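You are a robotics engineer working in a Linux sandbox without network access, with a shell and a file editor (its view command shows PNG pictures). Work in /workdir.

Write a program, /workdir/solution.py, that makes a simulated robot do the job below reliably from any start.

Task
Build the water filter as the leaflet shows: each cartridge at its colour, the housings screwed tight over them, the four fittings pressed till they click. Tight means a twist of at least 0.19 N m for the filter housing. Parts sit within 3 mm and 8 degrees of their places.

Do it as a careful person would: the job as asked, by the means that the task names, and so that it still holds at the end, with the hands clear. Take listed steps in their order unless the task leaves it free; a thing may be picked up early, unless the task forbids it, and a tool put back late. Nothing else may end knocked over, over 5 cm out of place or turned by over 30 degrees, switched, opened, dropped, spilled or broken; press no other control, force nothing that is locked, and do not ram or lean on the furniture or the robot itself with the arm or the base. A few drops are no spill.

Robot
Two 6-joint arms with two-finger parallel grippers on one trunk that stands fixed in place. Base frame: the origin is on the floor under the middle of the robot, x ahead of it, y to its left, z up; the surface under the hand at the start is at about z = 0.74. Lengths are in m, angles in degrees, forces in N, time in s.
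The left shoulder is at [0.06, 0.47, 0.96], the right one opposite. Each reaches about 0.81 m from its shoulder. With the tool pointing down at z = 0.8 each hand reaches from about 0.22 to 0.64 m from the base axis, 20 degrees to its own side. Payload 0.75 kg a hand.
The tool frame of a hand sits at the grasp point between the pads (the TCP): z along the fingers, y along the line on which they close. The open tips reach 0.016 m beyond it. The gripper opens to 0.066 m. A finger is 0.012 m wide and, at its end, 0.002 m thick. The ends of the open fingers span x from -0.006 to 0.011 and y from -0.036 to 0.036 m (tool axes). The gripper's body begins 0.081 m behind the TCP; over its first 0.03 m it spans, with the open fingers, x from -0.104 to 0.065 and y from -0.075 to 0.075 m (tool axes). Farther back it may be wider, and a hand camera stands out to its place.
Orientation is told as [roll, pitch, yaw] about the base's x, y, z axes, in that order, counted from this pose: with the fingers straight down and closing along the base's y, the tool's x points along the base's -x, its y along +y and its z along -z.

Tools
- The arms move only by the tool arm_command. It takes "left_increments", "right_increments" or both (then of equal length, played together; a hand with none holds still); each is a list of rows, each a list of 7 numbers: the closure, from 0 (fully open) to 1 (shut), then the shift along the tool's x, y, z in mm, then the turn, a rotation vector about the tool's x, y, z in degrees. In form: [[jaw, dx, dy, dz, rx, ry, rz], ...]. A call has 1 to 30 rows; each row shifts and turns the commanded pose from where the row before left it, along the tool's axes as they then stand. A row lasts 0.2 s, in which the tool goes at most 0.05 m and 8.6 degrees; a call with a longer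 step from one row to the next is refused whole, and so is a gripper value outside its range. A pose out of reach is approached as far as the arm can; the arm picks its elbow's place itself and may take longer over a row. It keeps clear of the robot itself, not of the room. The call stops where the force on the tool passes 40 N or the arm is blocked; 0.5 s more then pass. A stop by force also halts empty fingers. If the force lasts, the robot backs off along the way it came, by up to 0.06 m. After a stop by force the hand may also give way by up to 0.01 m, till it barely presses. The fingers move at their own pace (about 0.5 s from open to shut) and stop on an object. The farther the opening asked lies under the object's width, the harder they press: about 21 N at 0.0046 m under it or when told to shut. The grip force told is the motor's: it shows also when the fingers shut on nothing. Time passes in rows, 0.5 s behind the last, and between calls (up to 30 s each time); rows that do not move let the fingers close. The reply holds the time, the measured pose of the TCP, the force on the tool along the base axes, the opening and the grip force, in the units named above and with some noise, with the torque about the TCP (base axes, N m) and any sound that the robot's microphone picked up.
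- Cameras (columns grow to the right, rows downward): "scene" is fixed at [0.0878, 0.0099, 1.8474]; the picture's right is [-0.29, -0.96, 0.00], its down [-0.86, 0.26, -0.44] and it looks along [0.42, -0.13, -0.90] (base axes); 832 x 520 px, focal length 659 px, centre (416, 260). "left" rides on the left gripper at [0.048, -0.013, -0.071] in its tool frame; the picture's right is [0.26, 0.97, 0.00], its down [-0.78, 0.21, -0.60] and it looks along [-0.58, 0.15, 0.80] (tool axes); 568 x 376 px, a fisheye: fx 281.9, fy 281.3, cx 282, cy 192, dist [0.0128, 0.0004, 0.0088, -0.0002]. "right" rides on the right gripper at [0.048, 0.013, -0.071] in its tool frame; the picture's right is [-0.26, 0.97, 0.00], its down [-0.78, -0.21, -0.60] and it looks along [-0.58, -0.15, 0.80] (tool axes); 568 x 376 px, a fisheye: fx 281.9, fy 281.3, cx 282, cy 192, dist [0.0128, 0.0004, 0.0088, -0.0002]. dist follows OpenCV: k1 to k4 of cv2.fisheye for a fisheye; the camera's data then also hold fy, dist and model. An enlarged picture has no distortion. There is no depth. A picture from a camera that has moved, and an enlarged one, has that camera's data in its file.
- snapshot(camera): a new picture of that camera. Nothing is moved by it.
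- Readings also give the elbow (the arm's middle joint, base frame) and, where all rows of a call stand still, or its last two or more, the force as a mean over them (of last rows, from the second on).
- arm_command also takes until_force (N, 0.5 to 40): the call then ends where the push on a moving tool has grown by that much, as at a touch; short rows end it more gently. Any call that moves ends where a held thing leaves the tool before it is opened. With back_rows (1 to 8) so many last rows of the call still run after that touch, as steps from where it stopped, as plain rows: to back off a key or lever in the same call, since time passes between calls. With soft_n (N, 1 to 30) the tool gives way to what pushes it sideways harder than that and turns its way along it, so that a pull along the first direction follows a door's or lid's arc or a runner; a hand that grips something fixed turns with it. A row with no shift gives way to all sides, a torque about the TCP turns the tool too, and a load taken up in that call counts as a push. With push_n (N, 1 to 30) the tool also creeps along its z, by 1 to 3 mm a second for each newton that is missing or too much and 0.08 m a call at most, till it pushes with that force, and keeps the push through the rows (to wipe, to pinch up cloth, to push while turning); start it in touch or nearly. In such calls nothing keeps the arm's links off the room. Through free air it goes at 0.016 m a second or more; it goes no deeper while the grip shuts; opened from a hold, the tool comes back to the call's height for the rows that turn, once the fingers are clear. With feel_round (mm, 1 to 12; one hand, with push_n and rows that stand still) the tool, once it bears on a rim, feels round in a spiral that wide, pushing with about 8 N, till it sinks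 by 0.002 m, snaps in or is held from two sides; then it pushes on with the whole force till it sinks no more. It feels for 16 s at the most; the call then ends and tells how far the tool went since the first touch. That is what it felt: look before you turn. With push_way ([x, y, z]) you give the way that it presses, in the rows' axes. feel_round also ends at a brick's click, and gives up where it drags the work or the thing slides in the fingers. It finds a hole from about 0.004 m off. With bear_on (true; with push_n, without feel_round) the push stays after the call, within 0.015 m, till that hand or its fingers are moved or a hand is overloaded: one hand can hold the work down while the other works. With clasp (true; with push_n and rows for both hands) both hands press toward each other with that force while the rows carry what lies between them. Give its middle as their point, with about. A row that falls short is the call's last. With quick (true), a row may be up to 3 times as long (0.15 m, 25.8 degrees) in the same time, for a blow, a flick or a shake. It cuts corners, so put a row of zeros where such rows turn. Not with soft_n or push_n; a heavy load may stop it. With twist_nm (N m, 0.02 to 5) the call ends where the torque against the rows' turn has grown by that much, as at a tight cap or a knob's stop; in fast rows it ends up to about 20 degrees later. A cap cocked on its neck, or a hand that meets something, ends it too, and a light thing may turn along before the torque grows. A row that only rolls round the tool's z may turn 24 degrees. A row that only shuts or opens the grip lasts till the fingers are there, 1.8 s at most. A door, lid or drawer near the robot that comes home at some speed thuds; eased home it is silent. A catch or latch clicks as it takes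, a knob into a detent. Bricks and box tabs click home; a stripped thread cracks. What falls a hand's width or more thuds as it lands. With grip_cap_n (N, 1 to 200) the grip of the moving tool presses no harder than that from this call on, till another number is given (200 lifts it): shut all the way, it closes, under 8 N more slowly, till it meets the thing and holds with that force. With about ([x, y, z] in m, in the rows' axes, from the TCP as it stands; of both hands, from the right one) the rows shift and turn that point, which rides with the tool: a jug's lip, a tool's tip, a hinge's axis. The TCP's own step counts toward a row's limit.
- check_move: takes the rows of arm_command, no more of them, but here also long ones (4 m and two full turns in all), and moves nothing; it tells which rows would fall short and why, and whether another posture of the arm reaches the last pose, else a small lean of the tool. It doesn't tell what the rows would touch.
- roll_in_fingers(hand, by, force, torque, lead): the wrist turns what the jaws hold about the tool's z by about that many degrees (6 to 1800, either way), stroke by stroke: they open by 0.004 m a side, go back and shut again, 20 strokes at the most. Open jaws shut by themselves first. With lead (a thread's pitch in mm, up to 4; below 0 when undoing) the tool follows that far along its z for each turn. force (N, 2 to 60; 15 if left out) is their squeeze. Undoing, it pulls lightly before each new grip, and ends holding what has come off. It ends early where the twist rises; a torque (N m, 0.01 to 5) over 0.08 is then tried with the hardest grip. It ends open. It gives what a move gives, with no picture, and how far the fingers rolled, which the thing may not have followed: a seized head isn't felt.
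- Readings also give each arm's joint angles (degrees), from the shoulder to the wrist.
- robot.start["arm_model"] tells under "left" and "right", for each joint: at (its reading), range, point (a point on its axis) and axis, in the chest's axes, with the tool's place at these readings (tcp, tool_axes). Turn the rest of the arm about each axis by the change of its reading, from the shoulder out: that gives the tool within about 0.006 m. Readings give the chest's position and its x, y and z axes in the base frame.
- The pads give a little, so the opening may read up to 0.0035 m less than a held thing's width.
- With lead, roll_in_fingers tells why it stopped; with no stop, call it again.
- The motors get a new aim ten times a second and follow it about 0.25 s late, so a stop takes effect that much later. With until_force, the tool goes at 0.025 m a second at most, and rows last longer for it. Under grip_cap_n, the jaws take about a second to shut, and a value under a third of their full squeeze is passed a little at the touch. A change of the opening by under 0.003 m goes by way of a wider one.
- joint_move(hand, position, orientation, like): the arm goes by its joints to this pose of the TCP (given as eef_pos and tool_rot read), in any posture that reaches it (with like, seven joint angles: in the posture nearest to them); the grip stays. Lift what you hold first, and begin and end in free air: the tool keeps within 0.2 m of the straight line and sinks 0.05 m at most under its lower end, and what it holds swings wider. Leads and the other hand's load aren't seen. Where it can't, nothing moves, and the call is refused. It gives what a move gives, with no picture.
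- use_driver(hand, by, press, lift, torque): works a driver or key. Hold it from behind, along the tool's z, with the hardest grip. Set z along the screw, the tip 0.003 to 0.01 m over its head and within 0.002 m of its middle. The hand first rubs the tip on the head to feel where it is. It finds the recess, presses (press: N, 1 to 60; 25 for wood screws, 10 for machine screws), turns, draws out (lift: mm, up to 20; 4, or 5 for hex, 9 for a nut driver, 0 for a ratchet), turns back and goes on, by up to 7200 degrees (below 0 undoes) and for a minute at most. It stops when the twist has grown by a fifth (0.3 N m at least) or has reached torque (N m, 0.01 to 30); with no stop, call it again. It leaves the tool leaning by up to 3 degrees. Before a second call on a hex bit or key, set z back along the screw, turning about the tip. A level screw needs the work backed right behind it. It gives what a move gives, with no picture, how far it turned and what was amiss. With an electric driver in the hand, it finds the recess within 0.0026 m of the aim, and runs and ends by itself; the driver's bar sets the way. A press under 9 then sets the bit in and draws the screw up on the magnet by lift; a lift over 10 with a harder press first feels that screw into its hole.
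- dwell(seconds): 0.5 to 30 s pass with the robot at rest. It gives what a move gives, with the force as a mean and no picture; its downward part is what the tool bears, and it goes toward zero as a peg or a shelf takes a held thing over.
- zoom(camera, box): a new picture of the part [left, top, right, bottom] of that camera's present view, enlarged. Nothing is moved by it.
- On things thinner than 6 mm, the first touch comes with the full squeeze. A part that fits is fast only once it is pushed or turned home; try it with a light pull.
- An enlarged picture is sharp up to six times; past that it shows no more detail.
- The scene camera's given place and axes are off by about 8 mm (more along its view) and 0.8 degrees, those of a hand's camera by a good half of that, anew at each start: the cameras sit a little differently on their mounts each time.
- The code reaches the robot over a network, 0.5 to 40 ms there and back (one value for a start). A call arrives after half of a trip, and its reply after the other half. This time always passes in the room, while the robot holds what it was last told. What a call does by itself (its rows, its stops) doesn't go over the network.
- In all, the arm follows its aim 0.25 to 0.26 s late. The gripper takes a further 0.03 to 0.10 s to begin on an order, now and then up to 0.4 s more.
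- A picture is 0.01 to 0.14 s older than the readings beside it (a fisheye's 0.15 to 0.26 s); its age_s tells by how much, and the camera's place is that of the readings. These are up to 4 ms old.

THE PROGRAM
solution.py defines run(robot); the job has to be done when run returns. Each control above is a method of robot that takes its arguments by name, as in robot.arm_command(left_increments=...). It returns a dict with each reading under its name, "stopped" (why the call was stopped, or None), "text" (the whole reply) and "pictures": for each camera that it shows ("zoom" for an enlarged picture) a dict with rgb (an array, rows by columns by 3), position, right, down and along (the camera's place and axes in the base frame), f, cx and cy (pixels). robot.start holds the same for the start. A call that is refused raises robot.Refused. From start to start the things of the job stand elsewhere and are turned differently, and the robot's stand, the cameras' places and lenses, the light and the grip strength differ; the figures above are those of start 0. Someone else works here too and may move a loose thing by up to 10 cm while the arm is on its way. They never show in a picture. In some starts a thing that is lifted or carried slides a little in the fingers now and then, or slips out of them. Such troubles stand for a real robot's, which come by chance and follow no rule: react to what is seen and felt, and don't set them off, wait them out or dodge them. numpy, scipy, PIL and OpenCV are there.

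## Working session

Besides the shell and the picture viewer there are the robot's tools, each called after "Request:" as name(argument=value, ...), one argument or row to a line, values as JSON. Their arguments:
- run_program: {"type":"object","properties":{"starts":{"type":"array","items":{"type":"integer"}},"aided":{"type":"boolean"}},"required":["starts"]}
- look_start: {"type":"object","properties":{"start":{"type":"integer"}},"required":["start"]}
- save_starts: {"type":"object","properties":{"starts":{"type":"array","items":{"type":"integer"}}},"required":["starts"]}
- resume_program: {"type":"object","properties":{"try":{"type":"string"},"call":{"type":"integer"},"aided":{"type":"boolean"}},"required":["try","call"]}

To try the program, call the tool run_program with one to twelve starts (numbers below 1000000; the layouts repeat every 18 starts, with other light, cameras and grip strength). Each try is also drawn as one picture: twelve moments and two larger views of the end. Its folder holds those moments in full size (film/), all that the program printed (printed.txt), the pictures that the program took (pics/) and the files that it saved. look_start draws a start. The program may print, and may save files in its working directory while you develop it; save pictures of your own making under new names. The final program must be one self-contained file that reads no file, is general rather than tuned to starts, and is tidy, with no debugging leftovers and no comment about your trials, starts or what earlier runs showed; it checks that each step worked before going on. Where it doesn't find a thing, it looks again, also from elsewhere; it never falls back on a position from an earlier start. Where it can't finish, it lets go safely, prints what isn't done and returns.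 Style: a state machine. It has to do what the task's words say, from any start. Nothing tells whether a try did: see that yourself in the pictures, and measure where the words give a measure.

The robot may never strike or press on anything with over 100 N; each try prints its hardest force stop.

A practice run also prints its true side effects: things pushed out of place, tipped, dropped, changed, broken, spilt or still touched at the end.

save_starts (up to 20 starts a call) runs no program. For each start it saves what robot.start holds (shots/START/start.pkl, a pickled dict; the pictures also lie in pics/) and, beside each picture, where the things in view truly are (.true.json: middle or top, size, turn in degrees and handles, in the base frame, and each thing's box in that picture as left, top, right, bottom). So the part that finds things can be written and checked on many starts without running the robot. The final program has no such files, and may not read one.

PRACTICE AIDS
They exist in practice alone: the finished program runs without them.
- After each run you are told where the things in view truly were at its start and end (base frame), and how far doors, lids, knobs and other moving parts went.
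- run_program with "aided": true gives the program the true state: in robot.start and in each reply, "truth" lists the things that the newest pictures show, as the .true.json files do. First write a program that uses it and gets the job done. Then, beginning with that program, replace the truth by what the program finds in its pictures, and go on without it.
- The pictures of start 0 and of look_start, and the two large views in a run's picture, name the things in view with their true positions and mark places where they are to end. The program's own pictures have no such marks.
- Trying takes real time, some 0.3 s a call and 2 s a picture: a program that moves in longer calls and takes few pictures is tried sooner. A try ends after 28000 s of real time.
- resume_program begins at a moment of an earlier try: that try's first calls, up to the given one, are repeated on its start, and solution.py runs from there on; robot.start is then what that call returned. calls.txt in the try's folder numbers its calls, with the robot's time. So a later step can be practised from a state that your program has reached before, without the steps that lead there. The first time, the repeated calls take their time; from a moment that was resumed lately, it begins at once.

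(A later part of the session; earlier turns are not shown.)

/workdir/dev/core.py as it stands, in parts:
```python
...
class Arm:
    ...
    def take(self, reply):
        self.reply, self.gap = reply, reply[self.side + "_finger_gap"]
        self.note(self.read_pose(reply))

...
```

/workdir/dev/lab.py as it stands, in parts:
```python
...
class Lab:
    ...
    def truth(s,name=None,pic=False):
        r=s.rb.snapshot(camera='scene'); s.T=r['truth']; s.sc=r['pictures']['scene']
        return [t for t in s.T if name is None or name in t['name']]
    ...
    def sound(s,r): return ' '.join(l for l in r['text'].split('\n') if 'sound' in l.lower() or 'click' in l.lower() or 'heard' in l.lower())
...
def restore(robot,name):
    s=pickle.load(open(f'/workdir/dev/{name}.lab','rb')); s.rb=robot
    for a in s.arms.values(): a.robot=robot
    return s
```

```bash
cd /workdir; cat src/a_geometry.py src/b_shape.py src/c_vision.py
```

```text
"""Builds the water filter with two arms, as a state machine over what the cameras show.

Every part has a shape model.  The scene camera finds the parts, the hand cameras measure each
part against the fingers or against the filter base, and a planner picks grasps that are in reach
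and clear of everything else.  Lengths are in metres, angles in radians, poses are 4 x 4 matrices.
"""
import os

os.environ.setdefault("OPENBLAS_NUM_THREADS", "1")

from dataclasses import dataclass

import cv2
import numpy as np
from scipy.spatial import ConvexHull
from scipy.spatial.transform import Rotation

cv2.setNumThreads(1)

DEG = np.pi / 180
MM = 1e-3
UP = np.array([0.0, 0.0, 1.0])


# ---------------------------------------------------------------------------------- geometry

def rot_x(a):
    c, s = np.cos(a), np.sin(a)
    return np.array([[1, 0, 0], [0, c, -s], [0, s, c]])


def rot_y(a):
    c, s = np.cos(a), np.sin(a)
    return np.array([[c, 0, s], [0, 1, 0], [-s, 0, c]])


def rot_z(a):
    c, s = np.cos(a), np.sin(a)
    return np.array([[c, -s, 0], [s, c, 0], [0, 0, 1]])


def rot(vector):
    return Rotation.from_rotvec(vector).as_matrix()


def rotvec(matrix):
    return Rotation.from_matrix(matrix).as_rotvec()


def frame(rotation=None, origin=(0, 0, 0)):
    pose = np.eye(4)
    if rotation is not None:
        pose[:3, :3] = rotation
    pose[:3, 3] = origin
    return pose


def shift(vector):
    return frame(None, vector)


def inverse(pose):
    return frame(pose[:3, :3].T, -pose[:3, :3].T @ pose[:3, 3])


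def apply(pose, points):
    return np.asarray(points) @ pose[:3, :3].T + pose[:3, 3]


def norm(vectors):
    return np.sqrt(np.sum(np.square(vectors), axis=-1))


def unit(vectors):
    return vectors / np.maximum(norm(vectors), 1e-12)[..., None]


def angle_between(a, b):
    return np.arccos(np.clip(unit(a) @ unit(b), -1, 1))


def wrap(angle):
    return (angle + np.pi) % (2 * np.pi) - np.pi


def heading(vector):
    return np.arctan2(vector[1], vector[0])


def turn_onto(a, b):
    """The least rotation that takes direction a to direction b."""
    return rot(unit(np.cross(a, b)) * angle_between(a, b))


def moved(pose, twist, pivot):
    """The pose, turned by twist[3:] about the pivot and shifted by twist[:3]."""
    turn = rot(twist[3:])
    return frame(turn, pivot + twist[:3] - turn @ pivot) @ pose


def twist_between(a, b, pivot):
    """The twist about the pivot that takes pose a to pose b."""
    change = b @ inverse(a)
    return np.concatenate([apply(change, pivot) - pivot, rotvec(change[:3, :3])])


def twist_map(origin, point, axes):
    """Turns a twist about the origin, given in these axes, into a twist about the point."""
    return np.block([[axes, np.cross(axes.T, point - origin).T], [np.zeros((3, 3)), axes]])


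def blend(a, b, share):
    turn = rotvec(a[:3, :3].T @ b[:3, :3])
    return frame(a[:3, :3] @ rot(turn * share), a[:3, 3] + (b[:3, 3] - a[:3, 3]) * share)


def gap_between(a, b):
    """Distance and angle from one pose to another."""
    cosine = (np.sum(a[:3, :3] * b[:3, :3]) - 1) / 2
    return norm(a[:3, 3] - b[:3, 3]), np.arccos(np.clip(cosine, -1, 1))


# ------------------------------------------------------------------------------ shape models

class Shape:
    """A body of cones and convex hulls, with the edges by which a picture shows it.

    Sizes are given in millimetres.  An edge's tone is +1 where the body is brighter than what
    lies beside it, -1 where it is darker and 0 where that is not known.
    """

    def __init__(self):
        self.cones, self.opaque, self.hulls, self.rings, self.lines = [], [], [], [], []

    def lathe(self, profile, origin=(0, 0, 0), axis=UP, tone=0, creases=(), shown=True, clear=False):
        """Adds a body of revolution; profile lists (height, radius) from its foot upward."""
        origin, axis = np.array(origin) * MM, unit(np.array(axis, float))
        profile = np.array([(profile[0][0], 0), *profile, (profile[-1][0], 0)]) * MM
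        normals = unit(np.diff(profile, axis=0)[:, ::-1] * [-1, 1])
        for (h0, r0), (h1, r1) in zip(profile, profile[1:]):
            if h1 > h0:
                self.cones.append((origin + axis * h0, axis, h1 - h0, r0, r1, tone if shown else None))
                self.opaque += [] if clear else self.cones[-1:]
        for i, (height, radius) in enumerate(profile[1:-1]):
            below, above = normals[i], normals[i + 1]
            convex = below[0] * above[1] - below[1] * above[0] < 0
            if shown and (convex or i in creases):
                self.rings.append((origin + axis * height, axis, radius, tone, (below, above), i in creases))
        return self

    def ring(self, centre, radius, tone=0, axis=UP):
        self.rings.append((np.array(centre) * MM, np.array(axis, float), radius * MM, tone, None, True))
        return self

    def line(self, corners, tone=0):
        """Adds a chain of edges, with the body on their left as seen from outside."""
        corners = np.array(corners) * MM
        self.lines += [(a, b, tone) for a, b in zip(corners, corners[1:])]
        return self

    def hull(self, corners):
        planes = ConvexHull(np.array(corners) * MM).equations
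        self.hulls.append(np.unique(planes.round(7), axis=0))
        return self

    def box(self, low, high, tone=None):
        (x0, y0, z0), (x1, y1, z1) = low, high
        self.hull([(x, y, z) for x in (x0, x1) for y in (y0, y1) for z in (z0, z1)])
        if tone is not None:
            self.line([(x0, y0, z1), (x1, y0, z1), (x1, y1, z1), (x0, y1, z1), (x0, y0, z1)], tone)
        return self

    def edges(self, eye, spacing):
        """Points, tangents and tones of the edges that an eye at this place sees."""
        parts = []
        lines = list(self.lines)
        for foot, axis, length, r0, r1, tone in self.cones:
            to_eye = eye - foot
            across = to_eye - axis * (to_eye @ axis)
            cosine = (r0 + (r1 - r0) / length * (to_eye @ axis)) / max(norm(across), 1e-9)
            if tone is not None and abs(cosine) < 1:
                across = unit(across)
                for side in (1, -1):
                    out = across * cosine + np.cross(axis, across) * side * np.sqrt(1 - cosine ** 2)
                    ends = (foot + out * r0, foot + axis * length + out * r1)
                    lines.append((*ends[::side], tone))
        for a, b, tone in lines:
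            count = int(norm(b - a) / spacing + 0.5)
            shares = (np.arange(count)[:, None] + 0.5) / max(count, 1)
            parts.append((a + (b - a) * shares, np.tile(unit(b - a), (count, 1)), np.full(count, tone)))
        for centre, axis, radius, tone, faces, crease in self.rings:
            count = max(8, int(2 * np.pi * radius / spacing))
            angles = np.arange(count)[:, None] * 2 * np.pi / count
            first = unit(np.cross(axis, (0.3, 0.8, 0.5)))
            second = np.cross(axis, first)
            out = np.cos(angles) * first + np.sin(angles) * second
            points, tangents = centre + out * radius, np.cos(angles) * second - np.sin(angles) * first
            tones, keep = np.full(count, tone), np.ones(count, bool)
            if faces is not None:
                below, above = (np.sum((n[0] * axis + n[1] * out) * (eye - points), 1) > 0 for n in faces)
                tangents[below & ~above] *= -1
                tones[below & above] = 0
                keep = (below != above) | (below & above & crease)
            parts.append((points[keep], tangents[keep], tones[keep]))
        points, tangents, tones = (np.concatenate(column) for column in zip(*parts))
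        seen = ~self.hides(eye, points + unit(eye - points) * 0.3 * MM, -0.1 * MM)
        return points[seen], tangents[seen], tones[seen]

    def hides(self, eye, points, grow):
        """Which of the points the body, grown by this much, hides from the eye."""
        rays = points - eye
        hidden = np.zeros(len(points), bool)
        for foot, axis, length, r0, r1, _ in self.opaque:
            start, slope = eye - foot, (r1 - r0) / length
            h0, climb = start @ axis, rays @ axis
            climb = np.where(np.abs(climb) < 1e-9, 1e-9, climb)
            pad = max(grow, 0)
            ends = (-pad - h0) / climb, (length + pad - h0) / climb
            near, far = np.maximum(np.minimum(*ends), 0), np.minimum(np.maximum(*ends), 1)
            radius = r0 + grow + slope * h0
            a = np.sum(rays * rays, 1) - climb ** 2 * (1 + slope ** 2)
            b = rays @ start - climb * (h0 + slope * radius)
            c = start @ start - h0 ** 2 - radius ** 2
            vertex = np.clip(-b / np.where(np.abs(a) < 1e-12, 1e-12, a), near, far)
            least = np.minimum.reduce([(a * t + 2 * b) * t + c for t in (near, far, vertex)])
            hidden |= (near < far) & (least < 0)
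        for planes in self.hulls:
            rate = rays @ planes[:, :3].T
            rate = np.where(np.abs(rate) < 1e-12, 1e-12, rate)
            cross = (grow - planes[:, 3] - planes[:, :3] @ eye) / rate
            near = np.where(rate < 0, cross, 0).max(1, initial=0)
            far = np.where(rate > 0, cross, 1).min(1, initial=1)
            hidden |= near < far
        return hidden

    def distance(self, points):
        """About how far each point is from the body; negative inside."""
        least = np.full(points.shape[:-1], np.inf)
        for foot, axis, length, r0, r1, _ in self.cones:
            offset = points - foot
            height = offset @ axis
            radial = np.sqrt(np.maximum(np.sum(offset * offset, -1) - height ** 2, 0))
            side = radial - r0 - (r1 - r0) * np.clip(height / length, 0, 1)
            end = np.maximum(-height, height - length)
            outside = np.hypot(np.maximum(side, 0), np.maximum(end, 0))
            least = np.minimum(least, outside + np.minimum(np.maximum(side, end), 0))
        for planes in self.hulls:
            least = np.minimum(least, (points @ planes[:, :3].T + planes[:, 3]).max(-1))
        return least


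# ------------------------------------------------------------------------------------ vision

class View:
    """A picture without distortion, and the pose of the camera that took it."""

    def __init__(self, picture, pose=None):
        self.rgb = picture["rgb"]
        self.focal, self.centre = picture["f"], np.array([picture["cx"], picture["cy"]])
        self.size = np.array(self.rgb.shape[1::-1])
        self.smooth = cv2.GaussianBlur(self.rgb.astype(np.float32), (0, 0), 0.7) + 25
        self.blank = cv2.dilate(cv2.erode(np.uint8(self.rgb.max(2) == 0), np.ones((3, 3))), np.ones((13, 13))) > 0
        self.fields = {}
        self.pose = camera_pose(picture) if pose is None else pose

    @property
    def eye(self):
        return self.pose[:3, 3]

    def project(self, points):
        local = (points - self.eye) @ self.pose[:3, :3]
        return local[..., :2] / np.maximum(local[..., 2:], 1e-3) * self.focal + self.centre

    def rays(self, pixels):
        flat = (np.asarray(pixels) - self.centre) / self.focal
        return np.concatenate([flat, np.ones_like(flat[..., :1])], -1) @ self.pose[:3, :3].T

    def on_level(self, pixels, height):
        rays = self.rays(pixels)
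        return self.eye + rays * ((height - self.eye[2]) / rays[..., 2])[..., None]

    def contains(self, pixels, border=3):
        x, y = np.moveaxis(np.clip(pixels, 0, self.size - 1).astype(int), -1, 0)
        return np.all((pixels >= border) & (pixels < self.size - border), -1) & ~self.blank[y, x]

    def pixel_size(self, point):
        return max((point - self.eye) @ self.pose[:3, 2], 0.03) / self.focal

    def sample(self, image, pixels):
        pixels = pixels.astype(np.float32)
        return cv2.remap(image, pixels[..., 0], pixels[..., 1], cv2.INTER_LINEAR, borderMode=cv2.BORDER_REPLICATE)

    def edge_field(self, blur):
        """Thin edges as doubled-angle vectors, spread so that a line scores 1 on itself."""
        if None not in self.fields:
            gx, gy = (cv2.Sobel(self.smooth, cv2.CV_32F, *order, scale=1 / 8) for order in ((1, 0), (0, 1)))
            cos2, sin2 = np.mean(gx * gx - gy * gy, 2), np.mean(2 * gx * gy, 2)
            contrast = np.sqrt(np.mean((gx * gx + gy * gy) / self.smooth ** 2, 2))
            power = np.hypot(cos2, sin2) + 1e-12
            angle = np.arctan2(sin2, cos2) / 2
            x, y = np.meshgrid(*(np.arange(n, dtype=np.float32) for n in self.size))
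            ahead, behind = (cv2.remap(power, x + k * np.cos(angle), y + k * np.sin(angle), cv2.INTER_LINEAR) for k in (1, -1))
            weight = np.clip((contrast - 0.008) / 0.022, 0, 1) * (power >= ahead) * (power >= behind)
            self.fields[None] = np.dstack([cos2, sin2]) * (weight / power)[..., None]
        if blur not in self.fields:
            field = cv2.GaussianBlur(self.fields[None], (0, 0), blur) * np.float32(2.5 * blur)
            self.fields[blur] = field / np.maximum(norm(field), 1)[..., None]
        return self.fields[blur]


def camera_pose(picture):
    axes = np.column_stack([picture["right"], picture["down"], picture["along"]])
    return frame(Rotation.from_matrix(axes).as_matrix(), picture["position"])


@dataclass
class Match:
    pose: np.ndarray
    support: float      # share of the visible edge points that lie on an edge of the picture
    count: int          # visible edge points
    strain: float       # how far the pose lies from the guess, in standard deviations
    information: np.ndarray


def spread(across, height=None, tilt=0.0, yaw=None):
    """Columns that span the uncertainty of a pose, as twists."""
    return np.diag([across, across, across if height is None else height, tilt, tilt, tilt if yaw is None else yaw])


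class Fitter:
    """Fits the pose of a rigid group of shapes to the edges of one picture."""

    def __init__(self, view, members, pivot, hiders=(), roughness=0.15 * MM):
        self.view, self.members, self.pivot = view, members, np.asarray(pivot)
        self.hiders, self.roughness = hiders, roughness

    def outline(self, pose, step=5.0, border=3):
        view = self.view
        spacing = step * view.pixel_size(apply(pose, self.pivot))
        placed = [(shape, pose @ at) for shape, at in self.members]
        parts = []
        for i, (shape, at) in enumerate(placed):
            points, tangents, tones = shape.edges(apply(inverse(at), view.eye), spacing)
            points, tangents = apply(at, points), tangents @ at[:3, :3].T
            keep = view.contains(view.project(points), border) & ((points - view.eye) @ view.pose[:3, 2] > 0.015)
            for other, where, grow in [(*m, 0.5 * MM) for m in placed[:i] + placed[i + 1:]] + list(self.hiders):
                back = inverse(where)
                keep[keep] = ~other.hides(apply(back, view.eye), apply(back, points[keep]), grow)
            parts.append((points[keep], tangents[keep], tones[keep]))
        return [np.concatenate(column) for column in zip(*parts)]

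    def directions(self, points, tangents):
        pixels = self.view.project(points)
        return pixels, unit(self.view.project(points + tangents * 1e-4) - pixels)

    def scores(self, points, tangents, twists, pivot, blur):
        """How well the outline lies on edges of the picture after each of these twists."""
        view = self.view
        turns, to_camera = rot(twists[:, 3:]), view.pose[:3, :3]
        axes = (turns.transpose(0, 2, 1) @ to_camera).astype(np.float32)
        offset = ((pivot + twists[:, :3] - view.eye) @ to_camera).astype(np.float32)
        local = (points - pivot).astype(np.float32) @ axes + offset[:, None]
        flat = local[..., :2] / np.maximum(local[..., 2:], np.float32(0.01))
        along = tangents.astype(np.float32) @ axes
        dx, dy = (along[..., k] - flat[..., k] * along[..., 2] for k in (0, 1))
        pixels = flat * np.float32(view.focal) + view.centre.astype(np.float32)
        field = cv2.remap(view.edge_field(blur), pixels[..., 0], pixels[..., 1], cv2.INTER_NEAREST)
        return np.mean((field[..., 0] * (dy * dy - dx * dx) - field[..., 1] * 2 * dx * dy) / (dx * dx + dy * dy + 1e-9), 1)

    def search(self, guess, doubt, effort=1.0, keep=3):
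        """The likeliest poses within the doubt about the guess, by a shrinking random search."""
        points, tangents, _ = self.outline(guess)
        if len(points) < 12:
            return []
        chosen = np.linspace(0, len(points) - 1, min(len(points), 120)).astype(int)
        points, tangents = points[chosen], tangents[chosen]
        pivot = apply(guess, self.pivot)
        random = np.random.default_rng(1)
        steps = random.standard_normal((int(3000 * effort), doubt.shape[1])) * 1.2
        steps[0] = 0
        slopes = (self.slopes(points, self.directions(points, tangents)[1], pivot) @ doubt)
        values, vectors = np.linalg.eigh(slopes.T @ slopes / len(points))
        pixels = np.sqrt(np.maximum(values, 1e-9))
        blurs = [blur for blur in (12, 6, 3) if blur < pixels.max() * 0.6] + [1.5]
        for blur in blurs:
            for _ in range(2):
                merit = self.scores(points, tangents, steps @ doubt.T, pivot, blur) - 0.004 * np.sum(steps ** 2, 1)
                order = np.argsort(-merit)
                best = self.distinct(steps[order[:400]], vectors * pixels, blur, 24)
                stride = vectors * np.minimum(blur * 0.7 / pixels, 0.7)
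                steps = np.vstack([best, np.repeat(best, 36, 0) + random.standard_normal((36 * len(best), len(pixels))) @ stride.T])
        return [moved(guess, doubt @ step, pivot) for step in self.distinct(best, vectors * pixels, 3.0, keep)]

    @staticmethod
    def distinct(steps, metric, apart, count):
        places, kept = steps @ metric, []
        free = np.ones(len(steps), bool)
        while free.any() and len(kept) < count:
            kept.append(np.argmax(free))
            free &= norm(places - places[kept[-1]]) > apart
        return steps[kept]

    def slopes(self, points, along, pivot):
        """Pixels by which each edge point moves across its edge, per unit of twist."""
        view = self.view
        local = (points - view.eye) @ view.pose[:3, :3]
        across = np.column_stack([-along[:, 1], along[:, 0]])
        rate = np.column_stack([across, -np.sum(across * local[:, :2], 1) / local[:, 2]]) * (view.focal / local[:, 2:])
        rate = rate @ view.pose[:3, :3].T
        return np.hstack([rate, np.cross(points - pivot, rate)])

    def offsets(self, pixels, along, tones, reach):
        """For each edge point, how far across it the picture's edge lies, and how clear it is."""
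        across = np.column_stack([-along[:, 1], along[:, 0]])
        steps = np.arange(-reach - 2, reach + 2.1, 0.5)
        grid = pixels[:, None] + across[:, None] * steps[:, None]
        profile = sum(self.view.sample(self.view.smooth, grid + k * along[:, None]) for k in (-1.5, 0, 1.5)) / 3
        rise = (profile[:, 4:] - profile[:, :-4]) / 2
        steep = norm(rise)
        clear = norm(rise / profile[:, 2:-2])[:, 1:-1] / np.sqrt(3)
        fits = (rise[:, 1:-1] @ np.float32([0.25, 0.25, 0.5])) * tones[:, None] <= 0
        left, middle, right = steep[:, :-2], steep[:, 1:-1], steep[:, 2:]
        peak = (middle >= left) & (middle > right) & fits & (clear > 0.01)
        merit = peak * np.minimum(clear, 0.15) ** 0.7 * np.exp(-(steps[3:-3] / (reach + 0.5)) ** 2)
        best = np.arange(len(pixels)), merit.argmax(1)
        left, middle, right, found = left[best], middle[best], right[best], merit[best] > 0
        offset = steps[3:-3][best[1]] + 0.25 * (left - right) / np.minimum(left - 2 * middle + right, -1e-9)
        return np.where(found, offset, 0), found * np.minimum(clear[best] / 0.035, 1)

    def refine(self, start, guess, doubt, reaches=(5, 3, 2)):
        pivot = apply(guess, self.pivot)
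        step = np.linalg.lstsq(doubt, twist_between(guess, start, pivot), rcond=None)[0]
        pose = moved(guess, doubt @ step, pivot)
        noise = max(0.4, 0.7 * self.roughness / self.view.pixel_size(pivot))
        for reach in reaches:
            points, tangents, tones = self.outline(pose)
            if len(points) < 12:
                return Match(pose, 0.0, len(points), 0.0, np.zeros((6, 6)))
            pixels, along = self.directions(points, tangents)
            offset, clear = self.offsets(pixels, along, tones, reach * max(1.0, noise / 0.7))
            slopes = self.slopes(points, along, apply(pose, self.pivot))
            rates, change = slopes @ doubt, np.zeros(len(step))
            for width in (2.0, 1.3, 0.9, 0.7):
                miss = (offset - rates @ change) / (width * reach * max(1.0, noise / 0.7))
                weight = clear * np.maximum(1 - miss ** 2, 0) ** 2 / noise ** 2 * min(1, 16 / len(points))
                normal = rates.T @ (rates * weight[:, None]) + np.eye(len(step))
                change = np.linalg.solve(normal, rates.T @ (weight * offset) - step)
            step = step + change
            pose = moved(guess, doubt @ step, pivot)
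        support = np.mean(clear * np.exp(-0.5 * ((offset - rates @ change) / (2 * noise)) ** 2))
        return Match(pose, support, len(points), norm(step), slopes.T @ (slopes * weight[:, None]))

    def fit(self, guess, doubt, effort=1.0):
        matches = [self.refine(start, guess, doubt) for start in self.search(guess, doubt, effort)]
        if not matches:
            return Match(guess, 0.0, 0, 0.0, np.zeros((6, 6)))
        best = max(matches, key=lambda match: match.support - 0.003 * match.strain ** 2)
        return self.refine(best.pose, guess, doubt, (3, 2))
```

```bash
cd /workdir; cat src/d_parts.py src/e_belief.py
```

```text
# ------------------------------------------------------------------------------------- parts

TABLE = 0.74
BOARD_THICKNESS = 9 * MM
BOSSES = [(-86, 24), (0, 24), (86, 24)]
INLET, VENT, TAP, OUTLET = (-104, -38), (-43, -38), (43, -38), (104, -38)
STEM = [(0, 3.7), (1.5, 4.9), (12.4, 4.9)]


def base_shape():
    """The origin is the middle of the top; x runs from IN to OUT and y toward the housings."""
    shape = Shape().box((-130, -62, -26.5), (130, 62, 0), tone=1)
    shape.line([(130, -62, -26.5), (-130, -62, -26.5), (-130, 62, -26.5), (130, 62, -26.5), (130, -62, -26.5)])
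    for place in BOSSES:
        shape.lathe([(0, 26.7), (1.7, 26.7)], (*place, 0), tone=-1)
        shape.lathe([(0, 23.5), (9.7, 23.5)], (*place, 0))
        shape.lathe([(9.7, 6.3), (21.3, 6.3), (25.7, 3.7)], (*place, 0), tone=-1)
    for place in (INLET, VENT, OUTLET):
        shape.ring((*place, 0), 5.4, tone=-1)
    return shape.lathe([(0, 3.9), (12, 3.9), (14, 2.5)], (*TAP, 0), tone=-1)


def cartridge_shape():
    return Shape().lathe([(0, 19.4), (91.2, 19.4)], creases=(0, 1)).ring((0, 0, 91.2), 8.75).ring((0, 0, 0), 8.75)


def housing_shape():
    shape = Shape().lathe([(0, 27.6), (16, 27.6)], creases=(0, 1))
    shape.lathe([(8, 27), (101, 27), (106.8, 24.4), (110.6, 17.5)], clear=True)
    return shape.lathe([(8, 23.9), (100.8, 23.9), (105.7, 20.6)])


def stopper_shape():
    return Shape().lathe(STEM + [(15.8, 8.2), (26.4, 8.2), (28.8, 7.2)], creases=(5,))


def knob_shape():
    return Shape().lathe([(0, 12), (1, 13.15), (16.8, 13.15), (19, 11.5)])


def elbow_shape():
    shape = Shape().lathe([(0, 3.8), (1.5, 5), (13.2, 5), (13.2, 9), (37, 9), (38.9, 7.4)])
    return shape.lathe([(0, 7.5), (21.8, 7.5), (21.8, 5.8), (25, 5.8)], (0, 0, 30.1), (1, 0, 0), creases=(2,))


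def spout_shape():
    shape = Shape().lathe(STEM + [(12.4, 12.45), (29.7, 12.45), (35, 5.3), (35, 4.5), (79.8, 4.5)])
    arc = [(26 - 26 * np.cos(a), 0, 79.8 + 26 * np.sin(a)) for a in np.arange(9) * np.pi / 8]
    joints = np.array(arc + [(52, 0, 71)])
    for a, b in zip(joints, joints[1:]):
        shape.lathe([(0, 4.5), (norm(b - a), 4.5)], a, b - a)
    del shape.rings[-19:-1]
    return shape


def finger_section(z):
    """Least and greatest x, inner and outer y of a shut finger at this z, in millimetres."""
    back = 16 - z
    return -1 - 0.36 * back, 9 + 0.196 * back, 0.1 * back, 1.7 + 0.441 * back


def finger_edges(gap):
    """The edges of the fingers that a hand camera sees clearly, in the tool frame."""
    (x0, x1, y0, y1), (u0, u1, v0, v1) = finger_section(16), finger_section(-34)
    chains = [[(u0, v0, -34), (x0, y0, 16), (x1, y0, 16)], [(x1, y1, 16), (u1, v1, -34)],
              [(-8.9, v0, -34), (2.7, 1.75, -1.8), (9, v0, -34)]]
    shape = Shape()
    for side in (1, -1):
        for chain in chains:
            shape.line((np.array(chain) + (0, gap / MM / 2, 0)) * (1, side, 1))
    return shape


def finger_bodies(gap):
    shape = Shape()
    corners = [(x, y, z) for z in (16, -55) for x in finger_section(z)[:2] for y in finger_section(z)[2:]]
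    for side in (1, -1):
        shape.hull((np.array(corners) + (0, gap / MM / 2, 0)) * (1, side, 1))
    return shape


def gripper_balls(gap):
    """Centres and radii of balls that fill the hand, in the tool frame; the fingers come first."""
    balls = []
    for z in (15, 9, 1, -9, -21, -35, -50, -68):
        x0, x1, y0, y1 = finger_section(max(z, -55))
        radius = (y1 - y0) / 2
        balls += [(x, side * (gap / MM / 2 + y0 + radius), z, radius)
                  for x in np.linspace(x0 + 0.7 * radius, x1 - 0.7 * radius, 3) for side in (1, -1)]
    balls += [(x, y, -93, 15) for x in (8, -24) for y in (-62, -31, 0, 31, 62)]
    balls += [(x, side * y, z, r) for x, y, z, r in ((52, 12, -79, 17), (-98, 8, -106, 21), (-78, 8, -116, 21)) for side in (1, -1)]
    balls += [(32, 0, -92, 16), (-52, 0, -115, 20), (-10, 0, -127, 42), (0, 0, -165, 38), (0, 0, -205, 42)]
    balls = np.array(balls) * MM
    return balls[:, :3], balls[:, 3]


# ------------------------------------------------------------------------------------ belief

class Belief:
    """One Gaussian over the errors of all poses and calibrations, updated from picture fits."""

    SIZE = 160

    def __init__(self):
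        self.covariance = np.zeros((self.SIZE, self.SIZE))
        self.members, self.used = [], 0

    def enrol(self, member, count):
        self.members.append(member)
        self.used += count
        return slice(self.used - count, self.used)

    def fade(self, slots, share, doubt):
        """Keeps this share of the errors in the slots and adds new, independent doubt."""
        self.covariance[slots] *= share
        self.covariance[:, slots] *= share
        self.covariance[slots, slots] += doubt @ doubt.T

    def update(self, jacobian, prior, twist, information):
        """Takes in a fitted twist, which already weighs the picture against the prior."""
        link = self.covariance @ jacobian.T
        step = link @ np.linalg.solve(prior, twist)
        self.covariance -= link @ information @ np.linalg.solve(np.eye(6) + prior @ information, link.T)
        self.covariance = (self.covariance + self.covariance.T) / 2
        for member in self.members:
            member.correct(step[member.slots])


class Body:
    """Something with an uncertain pose in the frame of its parent, or of the robot."""

    def __init__(self, belief, local, doubt, parent=None, pivot=(0, 0, 0)):
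        self.belief, self.slots, self.pivot = belief, belief.enrol(self, 6), np.array(pivot, float)
        self.put(local, doubt, parent)

    def put(self, local, doubt, parent=None):
        self.local, self.parent = local, parent
        self.belief.fade(self.slots, 0.0, doubt)

    def loosen(self, doubt):
        self.belief.fade(self.slots, 1.0, doubt)

    @property
    def pose(self):
        return self.local if self.parent is None else self.parent.pose @ self.local

    @property
    def middle(self):
        return apply(self.pose, self.pivot)

    def jacobian(self, point):
        """The body's twist about the point, per unit of each error."""
        jacobian = np.zeros((6, Belief.SIZE)) if self.parent is None else self.parent.jacobian(point)
        axes = np.eye(3) if self.parent is None else self.parent.pose[:3, :3]
        jacobian[:, self.slots] += twist_map(self.middle, point, axes)
        return jacobian

    def correct(self, step):
        self.local = moved(self.local, step, apply(self.local, self.pivot))
```

```bash
cd /workdir; cat src/f_arm.py dev/lab.py
```

```text
# -------------------------------------------------------------------------------------- arms

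SHOULDERS = {"left": np.array([0.06, 0.47, 0.96]), "right": np.array([0.06, -0.47, 0.96])}
UPPER_ARM, UPPER_ARM_BEND = np.hypot(0.05955, 0.3), np.arctan2(0.05955, 0.3)
FOREARM, HAND = 0.3, 0.2
WRIST_TO_TOOL = np.array([[0, 0, 1.0], [0, 1, 0], [-1, 0, 0]])
TOOL_DOWN = np.diag([-1.0, 1, -1])
JOINT_LOW = np.array([-100, -60, 22, -125, 14, -165]) * DEG
JOINT_HIGH = np.array([100, 66, 160, 125, 120, 165]) * DEG
FRICTION_LEAD = np.array([[-0.1, -1.3, -0.45, -0.2, -0.12, -0.2], [0.1, 0.3, 0.45, 0.2, 0.12, 0.2]]) * DEG
STIFFNESS = np.array([43.0, 80, 150, 10, 37, 10])            # N m per radian
OPEN = 0.066


def chain(shoulder, angles):
    """The tool pose at these joint angles, and each joint's axis and a point on it."""
    waist = rot_z(angles[0])
    elbow = shoulder + waist @ rot_y(angles[1] + UPPER_ARM_BEND) @ (UP * UPPER_ARM)
    forearm = waist @ rot_y(angles[1] + angles[2] - np.pi / 2)
    wrist = elbow + forearm[:, 0] * FOREARM
    hand = forearm @ rot_x(angles[3]) @ rot_y(angles[4])
    tool = hand @ rot_x(angles[5]) @ WRIST_TO_TOOL
    axes = np.array([UP, waist[:, 1], waist[:, 1], forearm[:, 0], hand[:, 1], hand[:, 0]])
    return frame(tool, wrist + tool[:, 2] * HAND), axes, np.array([shoulder, shoulder, elbow, wrist, wrist, wrist])


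def joint_angles(shoulder, poses):
    """Joint angles for tool poses, with the elbow up and the wrist bent forward."""
    tool = poses[..., :3, :3]
    x, y, z = np.moveaxis(poses[..., :3, 3] - tool[..., 2] * HAND - shoulder, -1, 0)
    waist, out = np.arctan2(y, x), np.hypot(x, y)
    span = np.hypot(out, z)
    rise = np.arctan2(z, out) + np.arccos(np.clip((UPPER_ARM ** 2 + span ** 2 - FOREARM ** 2) / (2 * UPPER_ARM * span), -1, 1))
    pitch = np.arctan2(UPPER_ARM * np.sin(rise) - z, out - UPPER_ARM * np.cos(rise))
    ahead = np.stack([np.cos(waist) * np.cos(pitch), np.sin(waist) * np.cos(pitch), -np.sin(pitch)], -1)
    left = np.stack([-np.sin(waist), np.cos(waist), 0 * waist], -1)
    wrist = np.stack([ahead, left, np.cross(ahead, left)], -2) @ tool @ WRIST_TO_TOOL.T
    lift = np.pi / 2 - rise - UPPER_ARM_BEND
    return np.stack([waist, lift, pitch + np.pi / 2 - lift, np.arctan2(wrist[..., 1, 0], -wrist[..., 2, 0]),
                     np.arccos(np.clip(wrist[..., 0, 0], -1, 1)), np.arctan2(wrist[..., 0, 1], wrist[..., 0, 2])], -1)


def joint_margin(angles):
    return np.minimum(angles - JOINT_LOW, JOINT_HIGH - angles).min(-1)


class Arm:
    """One arm: its calibration, and motion that makes up for the friction in its joints."""

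    CALIBRATION = np.diag([*(np.array([0.8, 0.6, 0.5, 2, 1.5, 2]) * DEG), *[2.5 * MM] * 3])
    SLACK = spread(0.5 * MM, tilt=0.15 * DEG)

    def __init__(self, robot, belief, side):
        self.robot, self.belief, self.side = robot, belief, side
        self.errors = np.zeros(15)      # joint offsets, shift of the shoulder, unexplained twist
        self.slots = belief.enrol(self, 15)
        self.slack_slots = slice(self.slots.start + 9, self.slots.stop)
        belief.fade(slice(self.slots.start, self.slack_slots.start), 0.0, self.CALIBRATION)
        belief.fade(self.slack_slots, 0.0, self.SLACK)
        self.jaw, self.held, self.readings = 0.0, None, None
        self.take(robot.start)
        self.aim = self.readings                # what the motors were last told
        self.leads = FRICTION_LEAD.copy()       # aim less reading, as a joint moves back or forth
        self.lens = robot.start["pictures"][side]
        self.mount = inverse(self.read_pose(robot.start)) @ camera_pose(self.lens)
        doubt = twist_map(np.zeros(3), np.zeros(3), self.mount[:3, :3]) @ spread(2.7 * MM, 4.5 * MM, 0.3 * DEG)
        self.camera = Body(belief, self.mount, doubt, self)

    # -- where the tool is

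    def read_pose(self, reply):
        turn = Rotation.from_euler("xyz", reply[self.side + "_tool_rot"], degrees=True).as_matrix()
        return frame(turn @ TOOL_DOWN, reply[self.side + "_eef_pos"])

    def take(self, reply):
        self.reply, self.gap = reply, reply[self.side + "_finger_gap"]
        self.note(self.read_pose(reply))

    def note(self, read_pose):
        readings = joint_angles(SHOULDERS[self.side], read_pose)
        if self.readings is not None:
            share = np.exp(-norm(wrap(readings - self.readings)) / 0.8)
            self.errors[9:] *= share
            self.belief.fade(self.slack_slots, share, self.SLACK * np.sqrt(1 - share ** 2))
        self.readings = readings

    @property
    def shoulder(self):
        return SHOULDERS[self.side] + self.errors[6:9]

    @property
    def angles(self):
        return self.readings + self.errors[:6]

    @property
    def pose(self):
        return self.tool_at(self.angles)

    def tool_at(self, angles):
        pose = chain(self.shoulder, angles)[0]
        return moved(pose, self.errors[9:], pose[:3, 3])

    def solve(self, pose):
        return joint_angles(self.shoulder, moved(pose, -self.errors[9:], pose[:3, 3]))

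    def joint_twists(self, point):
        _, axes, places = chain(self.shoulder, self.angles)
        return np.vstack([np.cross(axes, point - places).T, axes.T])

    def jacobian(self, point):
        jacobian = np.zeros((6, Belief.SIZE))
        slack = twist_map(self.pose[:3, 3], point, np.eye(3))
        jacobian[:, self.slots] = np.hstack([self.joint_twists(point), np.eye(6, 3), slack])
        return jacobian

    def correct(self, step):
        self.errors += step

    # -- motion

    def command(self, aims, rest=0, **options):
        """Leads the motors' aim through these joint readings, in rows of allowed length."""
        shoulder, rows = SHOULDERS[self.side], []
        last = chain(shoulder, self.aim)[0]
        for goal in aims:
            distance, angle = gap_between(last, chain(shoulder, goal)[0])
            count = int(max(distance / 0.04, angle / (7.5 * DEG), np.abs(goal - self.aim).max() / (8 * DEG))) + 1
            for share in np.arange(1, count + 1) / count:
                pose = chain(shoulder, self.aim + (goal - self.aim) * share)[0]
                step, last = inverse(last) @ pose, pose
                rows.append([self.jaw, *(step[:3, 3] / MM).tolist(), *(rotvec(step[:3, :3]) / DEG).tolist()])
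            self.aim = goal
        rows += [[self.jaw, 0, 0, 0, 0, 0, 0]] * rest
        for first in range(0, len(rows), 30):
            self.take(self.robot.arm_command(**{self.side + "_increments": rows[first:first + 30]}, **options))
            if self.reply["stopped"]:
                self.aim = self.readings
                return False
        return True

    def follow(self, path, rest=0, careful=False, free=True):
        """Moves through true joint angles; careful takes up the joints' play before it starts."""
        here, aims, ways = self.readings, [], np.zeros(6)
        lead = np.clip(self.aim - here, *self.leads)
        for goal in np.array(path) - self.errors[:6]:
            ways = np.where(np.abs(goal - here) > 0.06 * DEG, np.sign(goal - here), ways)
            lead = np.select([ways < 0, ways > 0], self.leads, lead)
            if careful and not aims and np.abs(here + lead - self.aim).max() > 0.4 * DEG:
                aims.append(here + lead)
            aims.append(goal + lead)
            here = goal
        arrived = self.command(aims, rest)
        if arrived and free:
            short = np.clip(here - self.readings, -0.6 * DEG, 0.6 * DEG) * np.abs(ways)
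            self.leads += short * np.where([ways < 0, ways > 0], 0.75, 0.25)
            self.leads.sort(0)
        return arrived

    def line(self, goal, step=0.02, rest=0, free=True):
        """Moves straight to the pose, about this far in each row."""
        start = self.pose
        distance, angle = gap_between(start, goal)
        count = int(max(distance / step, angle / (6 * DEG))) + 1
        return self.follow([self.solve(blend(start, goal, (k + 1) / count)) for k in range(count)], rest, True, free)

    def settle(self, goal, tolerance, point=(0, 0, 0), tries=3):
        """Corrects the pose until this point of the tool is within the tolerance."""
        for _ in range(tries):
            if norm(apply(self.pose, point) - apply(goal, point)) < tolerance or not self.line(goal):
                break

    def grip(self, opening, **options):
        self.jaw = float(np.clip(1 - opening / OPEN, 0, 1))
        self.command([], rest=1, **options)

    def push(self, force, point, rows=4, rest=1):
        """Leans on what the tool touches, with this force at this point and no torque."""
        lead = self.joint_twists(point)[:3].T @ force / STIFFNESS
        goal = self.readings + lead + np.clip(self.leads.mean(0) + 5 * lead, *self.leads)
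        return self.command([self.aim + (goal - self.aim) * (k + 1) / rows for k in range(rows)], rest)

    # -- seeing

    def look(self, points, least=0.2):
        """An enlarged picture from the hand camera that takes in these points."""
        local = apply(inverse(self.camera.pose), points)
        flat = np.clip(local[:, :2] / np.maximum(local[:, 2:], 0.01), (-1.3, -0.75), (1.3, 0.75))
        (u, v), half = (flat.min(0) + flat.max(0)) / 2, max(np.ptp(flat, axis=0).max() / 2, least)
        ends = np.array([(u - half, v), (u + half, v)])
        ends *= (self.lens["f"] * np.arctan(norm(ends)) / np.maximum(norm(ends), 1e-9))[:, None]
        height, width = self.lens["rgb"].shape[:2]
        left, right = np.clip(ends[:, 0] + self.lens["cx"], 0, width).tolist()
        middle = float(np.clip(ends[:, 1].mean() + self.lens["cy"], 12, height - 12))
        picture = self.robot.zoom(camera=self.side, box=[left, middle - 10, right, middle + 10])["pictures"]["zoom"]
        self.note(camera_pose(picture) @ inverse(self.mount))
        return View(picture, self.camera.pose)
from core import *
import pickle
np.set_printoptions(precision=2,suppress=True,linewidth=200)
SH=dict(base=base_shape(),cartridge=cartridge_shape(),housing=housing_shape(),stopper=stopper_shape(),knob=knob_shape(),elbow=elbow_shape(),spout=spout_shape())
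MID=dict(base=(0,0,0),cartridge=(0,0,45.6),housing=(0,0,55.5),stopper=(0,0,14.5),knob=(0,0,9.5),elbow=(8,0,19.5),spout=(22,0,55))
def tool(yaw,lean=0,roll=0): return rot_z(yaw*DEG)@rot_y(-lean*DEG)@TOOL_DOWN@rot_z(roll*DEG)
def up(p,dz): return shift(UP*dz)@p
class Lab:
    def __init__(s,robot):
        s.rb=robot; s.B=Belief(); s.arms={h:Arm(robot,s.B,h) for h in ('left','right')}; s.things={}; s.n=0
        s.fingers={h:Body(s.B,np.eye(4),np.zeros((6,6)),a) for h,a in s.arms.items()}
    def truth(s,name=None,pic=False):
        r=s.rb.snapshot(camera='scene'); s.T=r['truth']; s.sc=r['pictures']['scene']
        return [t for t in s.T if name is None or name in t['name']]
    def show(s,*names):
        s.truth()
        print('   truth',' | '.join(f"{t['name']} {t['centre']} y{t.get('yaw')} t{t.get('tilt')} z{t.get('foot_top_z')}" for t in s.T if any(n in t['name'] for n in names)))
    def thing(s,key,kind,pose,doubt):
        b=Body(s.B,pose,doubt,None,np.array(MID[kind])*MM); b.shape=SH[kind]; s.things[key]=b; return b
    def measure(s,A,v,b,shape=None,hide=True,rough=.15,effort=1,least=.4,tag=''):
        v.pose=A.camera.pose; piv=b.middle; H=b.jacobian(piv)-A.camera.jacobian(piv); N=spread(.15*MM,tilt=.05*DEG)
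        S=H@s.B.covariance@H.T+N@N
        hid=[(finger_bodies(A.gap),A.pose,1*MM)]+[(o.shape,o.pose,1*MM) for o in s.things.values() if o is not b] if hide else []
        F=Fitter(v,[(shape or b.shape,np.eye(4))],b.pivot,hid,rough*MM); m=F.fit(b.pose,np.linalg.cholesky(S),effort)
        tw=twist_between(b.pose,m.pose,piv)
        print(f'   see {tag} sup {m.support:.2f} n {m.count} strain {m.strain:.1f}',tw[:3]/MM,tw[3:]/DEG)
        import shapefit; s.n+=1; cv2.imwrite(f'v{s.n:02d}_{tag}.jpg',shapefit.draw(F,m.pose,crop=False,size=568)[...,::-1])
        if m.support>least: s.B.update(H,S,tw,m.information)
        return m
    def see_fingers(s,A):
        v=A.look(apply(A.pose,[(0,.05,-.02),(0,-.05,-.02),(0,0,.03)])); s.measure(A,v,s.fingers[A.side],finger_edges(A.gap),False,effort=3,tag='fingers')
    def see(s,A,key,r=.05,at=None,**k):
        b=s.things[key]; c=b.middle if at is None else at
        v=A.look(c+np.vstack([np.eye(3),-np.eye(3)])*r); s.measure(A,v,b,tag=key,**k); return v
    def go(s,A,pose,rest=1):
        q=A.solve(pose); assert joint_margin(q)>-10*DEG,q/DEG
        A.follow([q],rest=rest); s.err(A,pose,'go')
    def err(s,A,pose,tag):
        t=twist_between(pose,A.pose,pose[:3,3]); r=A.reply
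        print(f"  {tag} t{r['time_s']} err",t[:3]/MM,t[3:]/DEG,'F',r[A.side+'_contact_force'],'gap',A.gap,r[A.side+'_finger_force'],r['stopped'] or '',s.sound(r))
    def sound(s,r): return ' '.join(l for l in r['text'].split('\n') if 'sound' in l.lower() or 'click' in l.lower() or 'heard' in l.lower())
    def line(s,A,pose,step=.02,rest=0,tag='line',free=True):
        A.line(pose,step,rest,free); s.err(A,pose,tag)
    def start(s,sides=('right',)):
        T=s.truth(); t=[t for t in T if t['name']=='filter base'][0]
        b=s.thing('base','base',frame(rot_z(t['yaw']*DEG),[*t['centre'][:2],t['centre'][2]+.0012]),spread(.5*MM,.7*MM,.3*DEG,.4*DEG))
        for h in sides:
            A=s.arms[h]; s.see_fingers(A); c=b.middle; az=heading(c-A.shoulder)/DEG; u=unit((c-A.shoulder)*[1,1,0])
            for dy,lean,roll,back,z in ((0,20,0,.07,.94),(35,30,-60,.09,.93),(-30,25,60,.05,.92)):
                s.go(A,frame(tool(az+dy,lean,roll),[*(c-u*back)[:2],z])); s.see(A,'base',.13,effort=3)
            print('errors',A.errors[:6]/DEG,A.errors[6:9]/MM)
    def upright(s,key,kind,t):
        return s.thing(key,kind,shift([*t['centre'][:2],t['foot_top_z'][0]]),spread(.7*MM,.5*MM,.3*DEG))
    def attach(s,A,key):
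        b=s.things[key]; b.put(inverse(A.pose)@b.pose,spread(1.5*MM,tilt=2.5*DEG),A)
    def detach(s,A,key):
        b=s.things[key]; b.put(b.pose,spread(1*MM,tilt=1*DEG))
    def grasp(s,key,R,h):
        b=s.things[key]; c=apply(b.pose,np.array([0,0,h])*MM); return frame(R,c-R@[.0035,0,.013])
    def pick(s,A,key,R,h,lift=.06,rough=.15):
        G=s.grasp(key,R,h); s.go(A,up(G,.055)); s.see(A,key,.06,rough=rough); G=s.grasp(key,R,h)
        s.line(A,up(G,.012)); s.line(A,G,.006); A.grip(0); s.err(A,G,'shut'); s.attach(A,key)
        s.line(A,up(G,lift),rest=1); s.see(A,key,.06,rough=rough)
    def seat(s,place,h,R=None): return s.things['base'].pose@frame(R,np.array([*place,h])*MM)
    def hold_for(s,key,target,yaw=None):
        b=s.things[key]; T=target@inverse(b.local)
        if yaw is not None: T=target@frame(rot_z(yaw))@inverse(b.local)
        return T
    def spin_for(s,A,key,target,az):
        T=s.hold_for(key,target); return wrap(az*DEG-heading(-T[:3,0]+T[:3,2]))
    def save(s,name):
        rb=s.rb; s.rb=None
        for a in s.arms.values(): a.robot=None
        pickle.dump(s,open(f'/workdir/dev/{name}.lab','wb')); s.rb=rb
        for a in s.arms.values(): a.robot=rb
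        print('saved',name,'at t',[a.reply['time_s'] for a in s.arms.values()])
def restore(robot,name):
    s=pickle.load(open(f'/workdir/dev/{name}.lab','rb')); s.rb=robot
    for a in s.arms.values(): a.robot=robot
    return s
```

```bash
cd /workdir; cat runs/011_start0/printed.txt | tail -30; cat runs/011_start0/calls.txt | tail -12; ls runs/011_start0 runs/011_start0/film
```

```text
  line t51.5 err [ 0.02 -0.41  5.62] [ 0.15 -0.09 -0.24] F [-3.9, -2.0, 10.4] gap 0.0551 21.5  
  line t52.9 err [-1.79  2.24  9.46] [ 0.44 -0.09  0.22] F [-6.3, -1.3, 15.4] gap 0.0554 21.6  
   truth filter base [0.417, -0.107, 0.779] y19.0 t1 z[0.747, 0.811] | filter housing [0.326, -0.11, 0.843] y120.0 t1 z[0.787, 0.9] | filter housing [0.53, -0.4, 0.804] y-90.0 t0 z[0.749, 0.86] | filter housing [0.738, -0.334, 0.795] y111.0 t0 z[0.74, 0.851]
saved h0 at t [0.0, 52.9]
[[-0.28 -1.81 -0.26  0.51 -0.2  -0.34]
 [-0.16  0.43  0.36  0.52 -0.12 -0.27]]
time_s: 113.8
left_eef_pos: [0.3955, 0.605, 0.9643]
left_tool_rot: [-0.9, 1.8, 0.1]
left_contact_force: [0.1, 0.0, 0.5]
left_mean force: [-0.04, 0.17, -0.2]
left_wrist_torque: [0.02, -0.01, 0.0]
left_finger_gap: 0.0661
left_finger_force: 0.1
left_joint angles: [-22.0, 4.4, 0.0, 103.1, 0.2, 74.5, -22.0]
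left_elbow: [0.1374, 0.4999, 1.2541]
right_eef_pos: [0.3347, -0.1039, 0.9032]
right_tool_rot: [2.8, -0.7, -119.7]
right_contact_force: [-0.4, -0.8, 0.0]
right_mean force: [-0.34, 0.19, 1.29]
right_wrist_torque: [0.09, -0.14, 0.03]
right_finger_gap: 0.066
right_finger_force: 0.0
right_joint angles: [54.4, 24.5, 0.0, 86.2, -3.1, 69.8, 175.2]
right_elbow: [0.1637, -0.3241, 1.2064]
chest position: [-0.0001, -0.0, 0.96]
chest axes: [[1.0, 0.0, 0.0], [0.0, 1.0, 0.0], [0.0, 0.0, 1.0]]
fingers rolled: 383.0
strokes: 5
   truth filter base [0.417, -0.107, 0.778] y18.0 t0 z[0.749, 0.808] | filter housing [0.328, -0.111, 0.842] y106.0 t0 z[0.787, 0.898] | filter housing [0.53, -0.4, 0.804] y-90.0 t0 z[0.749, 0.86] | filter housing [0.738, -0.334, 0.795] y111.0 t0 z[0.74, 0.851]
34 43.7 s zoom
35 45.9 s arm_command
36 45.9 s zoom
37 47.5 s arm_command
38 48.8 s arm_command
39 48.8 s zoom
40 50.4 s arm_command
41 51.5 s arm_command
42 52.9 s arm_command
43 52.9 s snapshot
44 113.8 s roll_in_fingers
45 113.8 s snapshot
runs/011_start0:
calls.txt
film
film.png
pics
printed.txt
solution.py
v01_fingers.jpg
v02_base.jpg
v03_base.jpg
v04_base.jpg
v05_c.jpg
v06_c.jpg
v07_base.jpg
v08_c.jpg
v09_c.jpg
v10_h.jpg
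v11_h.jpg
v12_base.jpg
v13_h.jpg
v14_base.jpg
v15_h.jpg

runs/011_start0/film:
00_0s.png
01_0s.png
02_14s.png
03_19s.png
04_25s.png
05_31s.png
06_40s.png
07_46s.png
08_52s.png
09_53s.png
10_114s.png
11_114s.png
```

View /workdir/runs/011_start0/film.png

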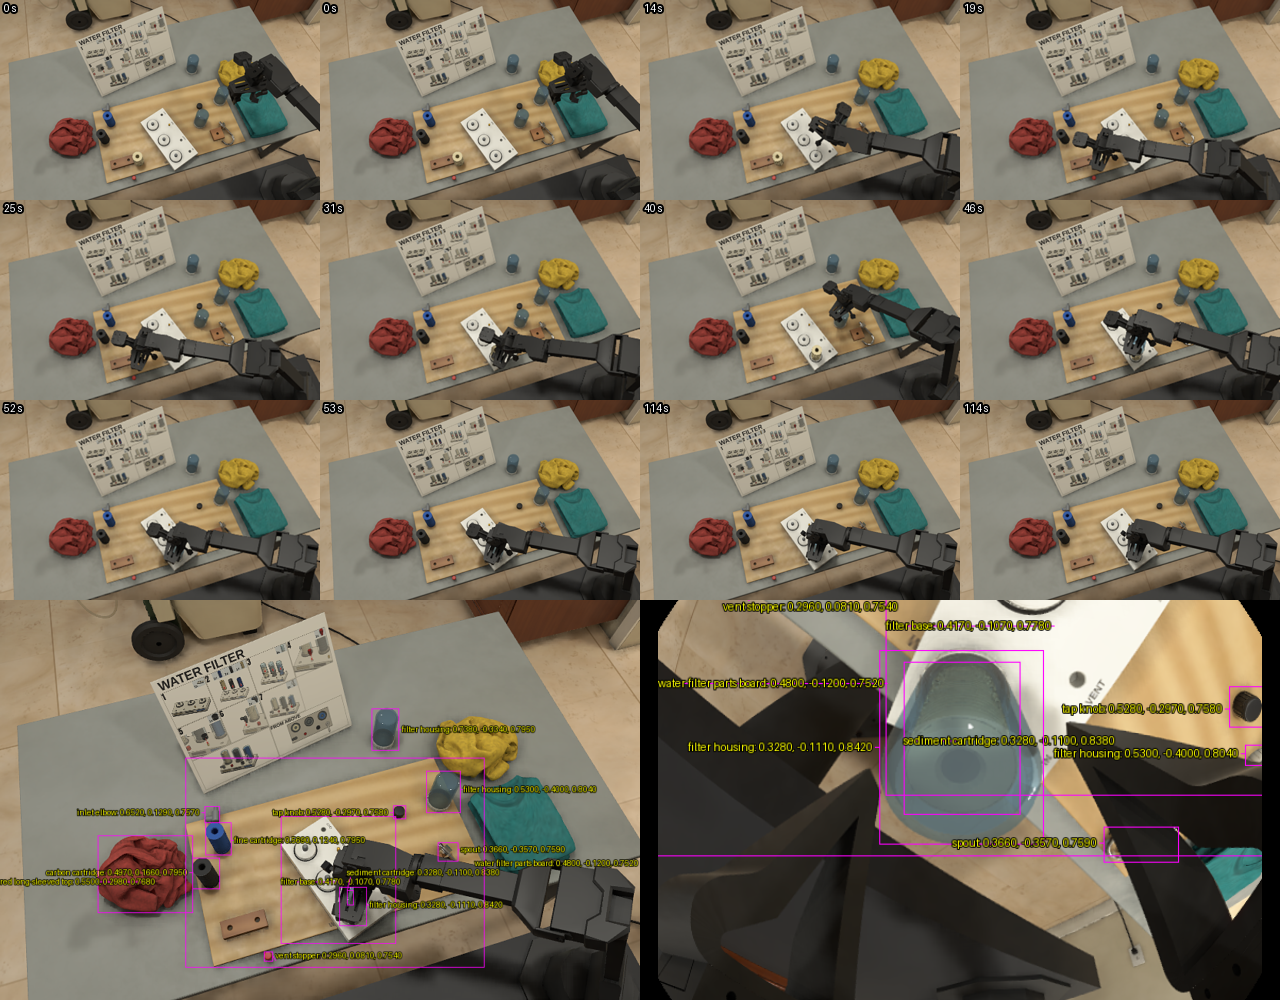

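```bash
cd /workdir; cat > solution.py <<'E'
import sys; sys.path.insert(0,'/workdir/dev')
from lab import *
def run(robot):
    L=restore(robot,'h0'); A=L.arms['right']
    def st(tag,r):
        A.take(r); t=[t for t in L.truth() if t['name']=='filter housing' and t['centre'][1]>-.2][0]; b=[t for t in L.T if t['name']=='filter base'][0]
        print(tag,'t',r['time_s'],'pos',r['right_eef_pos'],'J6',r['right_joint angles'][-1],'F',r['right_contact_force'],'T',r['right_wrist_torque'],'gap',A.gap,r['stopped'] or '',L.sound(r),'| h',t['centre'],t['yaw'],t['tilt'],t['foot_top_z'],'b',b['centre'],b['yaw'])
    st('s',robot.arm_command(right_increments=[[1,0,0,0,0,0,0]]))
    for k in range(3):
        st('cw',robot.arm_command(right_increments=[[1,0,0,0,0,0,10]]*5,push_n=10))
    for n in range(2):
        st('open',robot.arm_command(right_increments=[[0,0,0,0,0,0,0]]))
        st('back',robot.arm_command(right_increments=[[0,0,0,0,0,0,-20]]*14))
        st('shut',robot.arm_command(right_increments=[[1,0,0,0,0,0,0]]))
        for k in range(4):
            r=robot.arm_command(right_increments=[[1,0,0,0,0,0,10]]*7,push_n=10); st('cw',r)
    print(r['text'])
E
```

```text
(no output)
```

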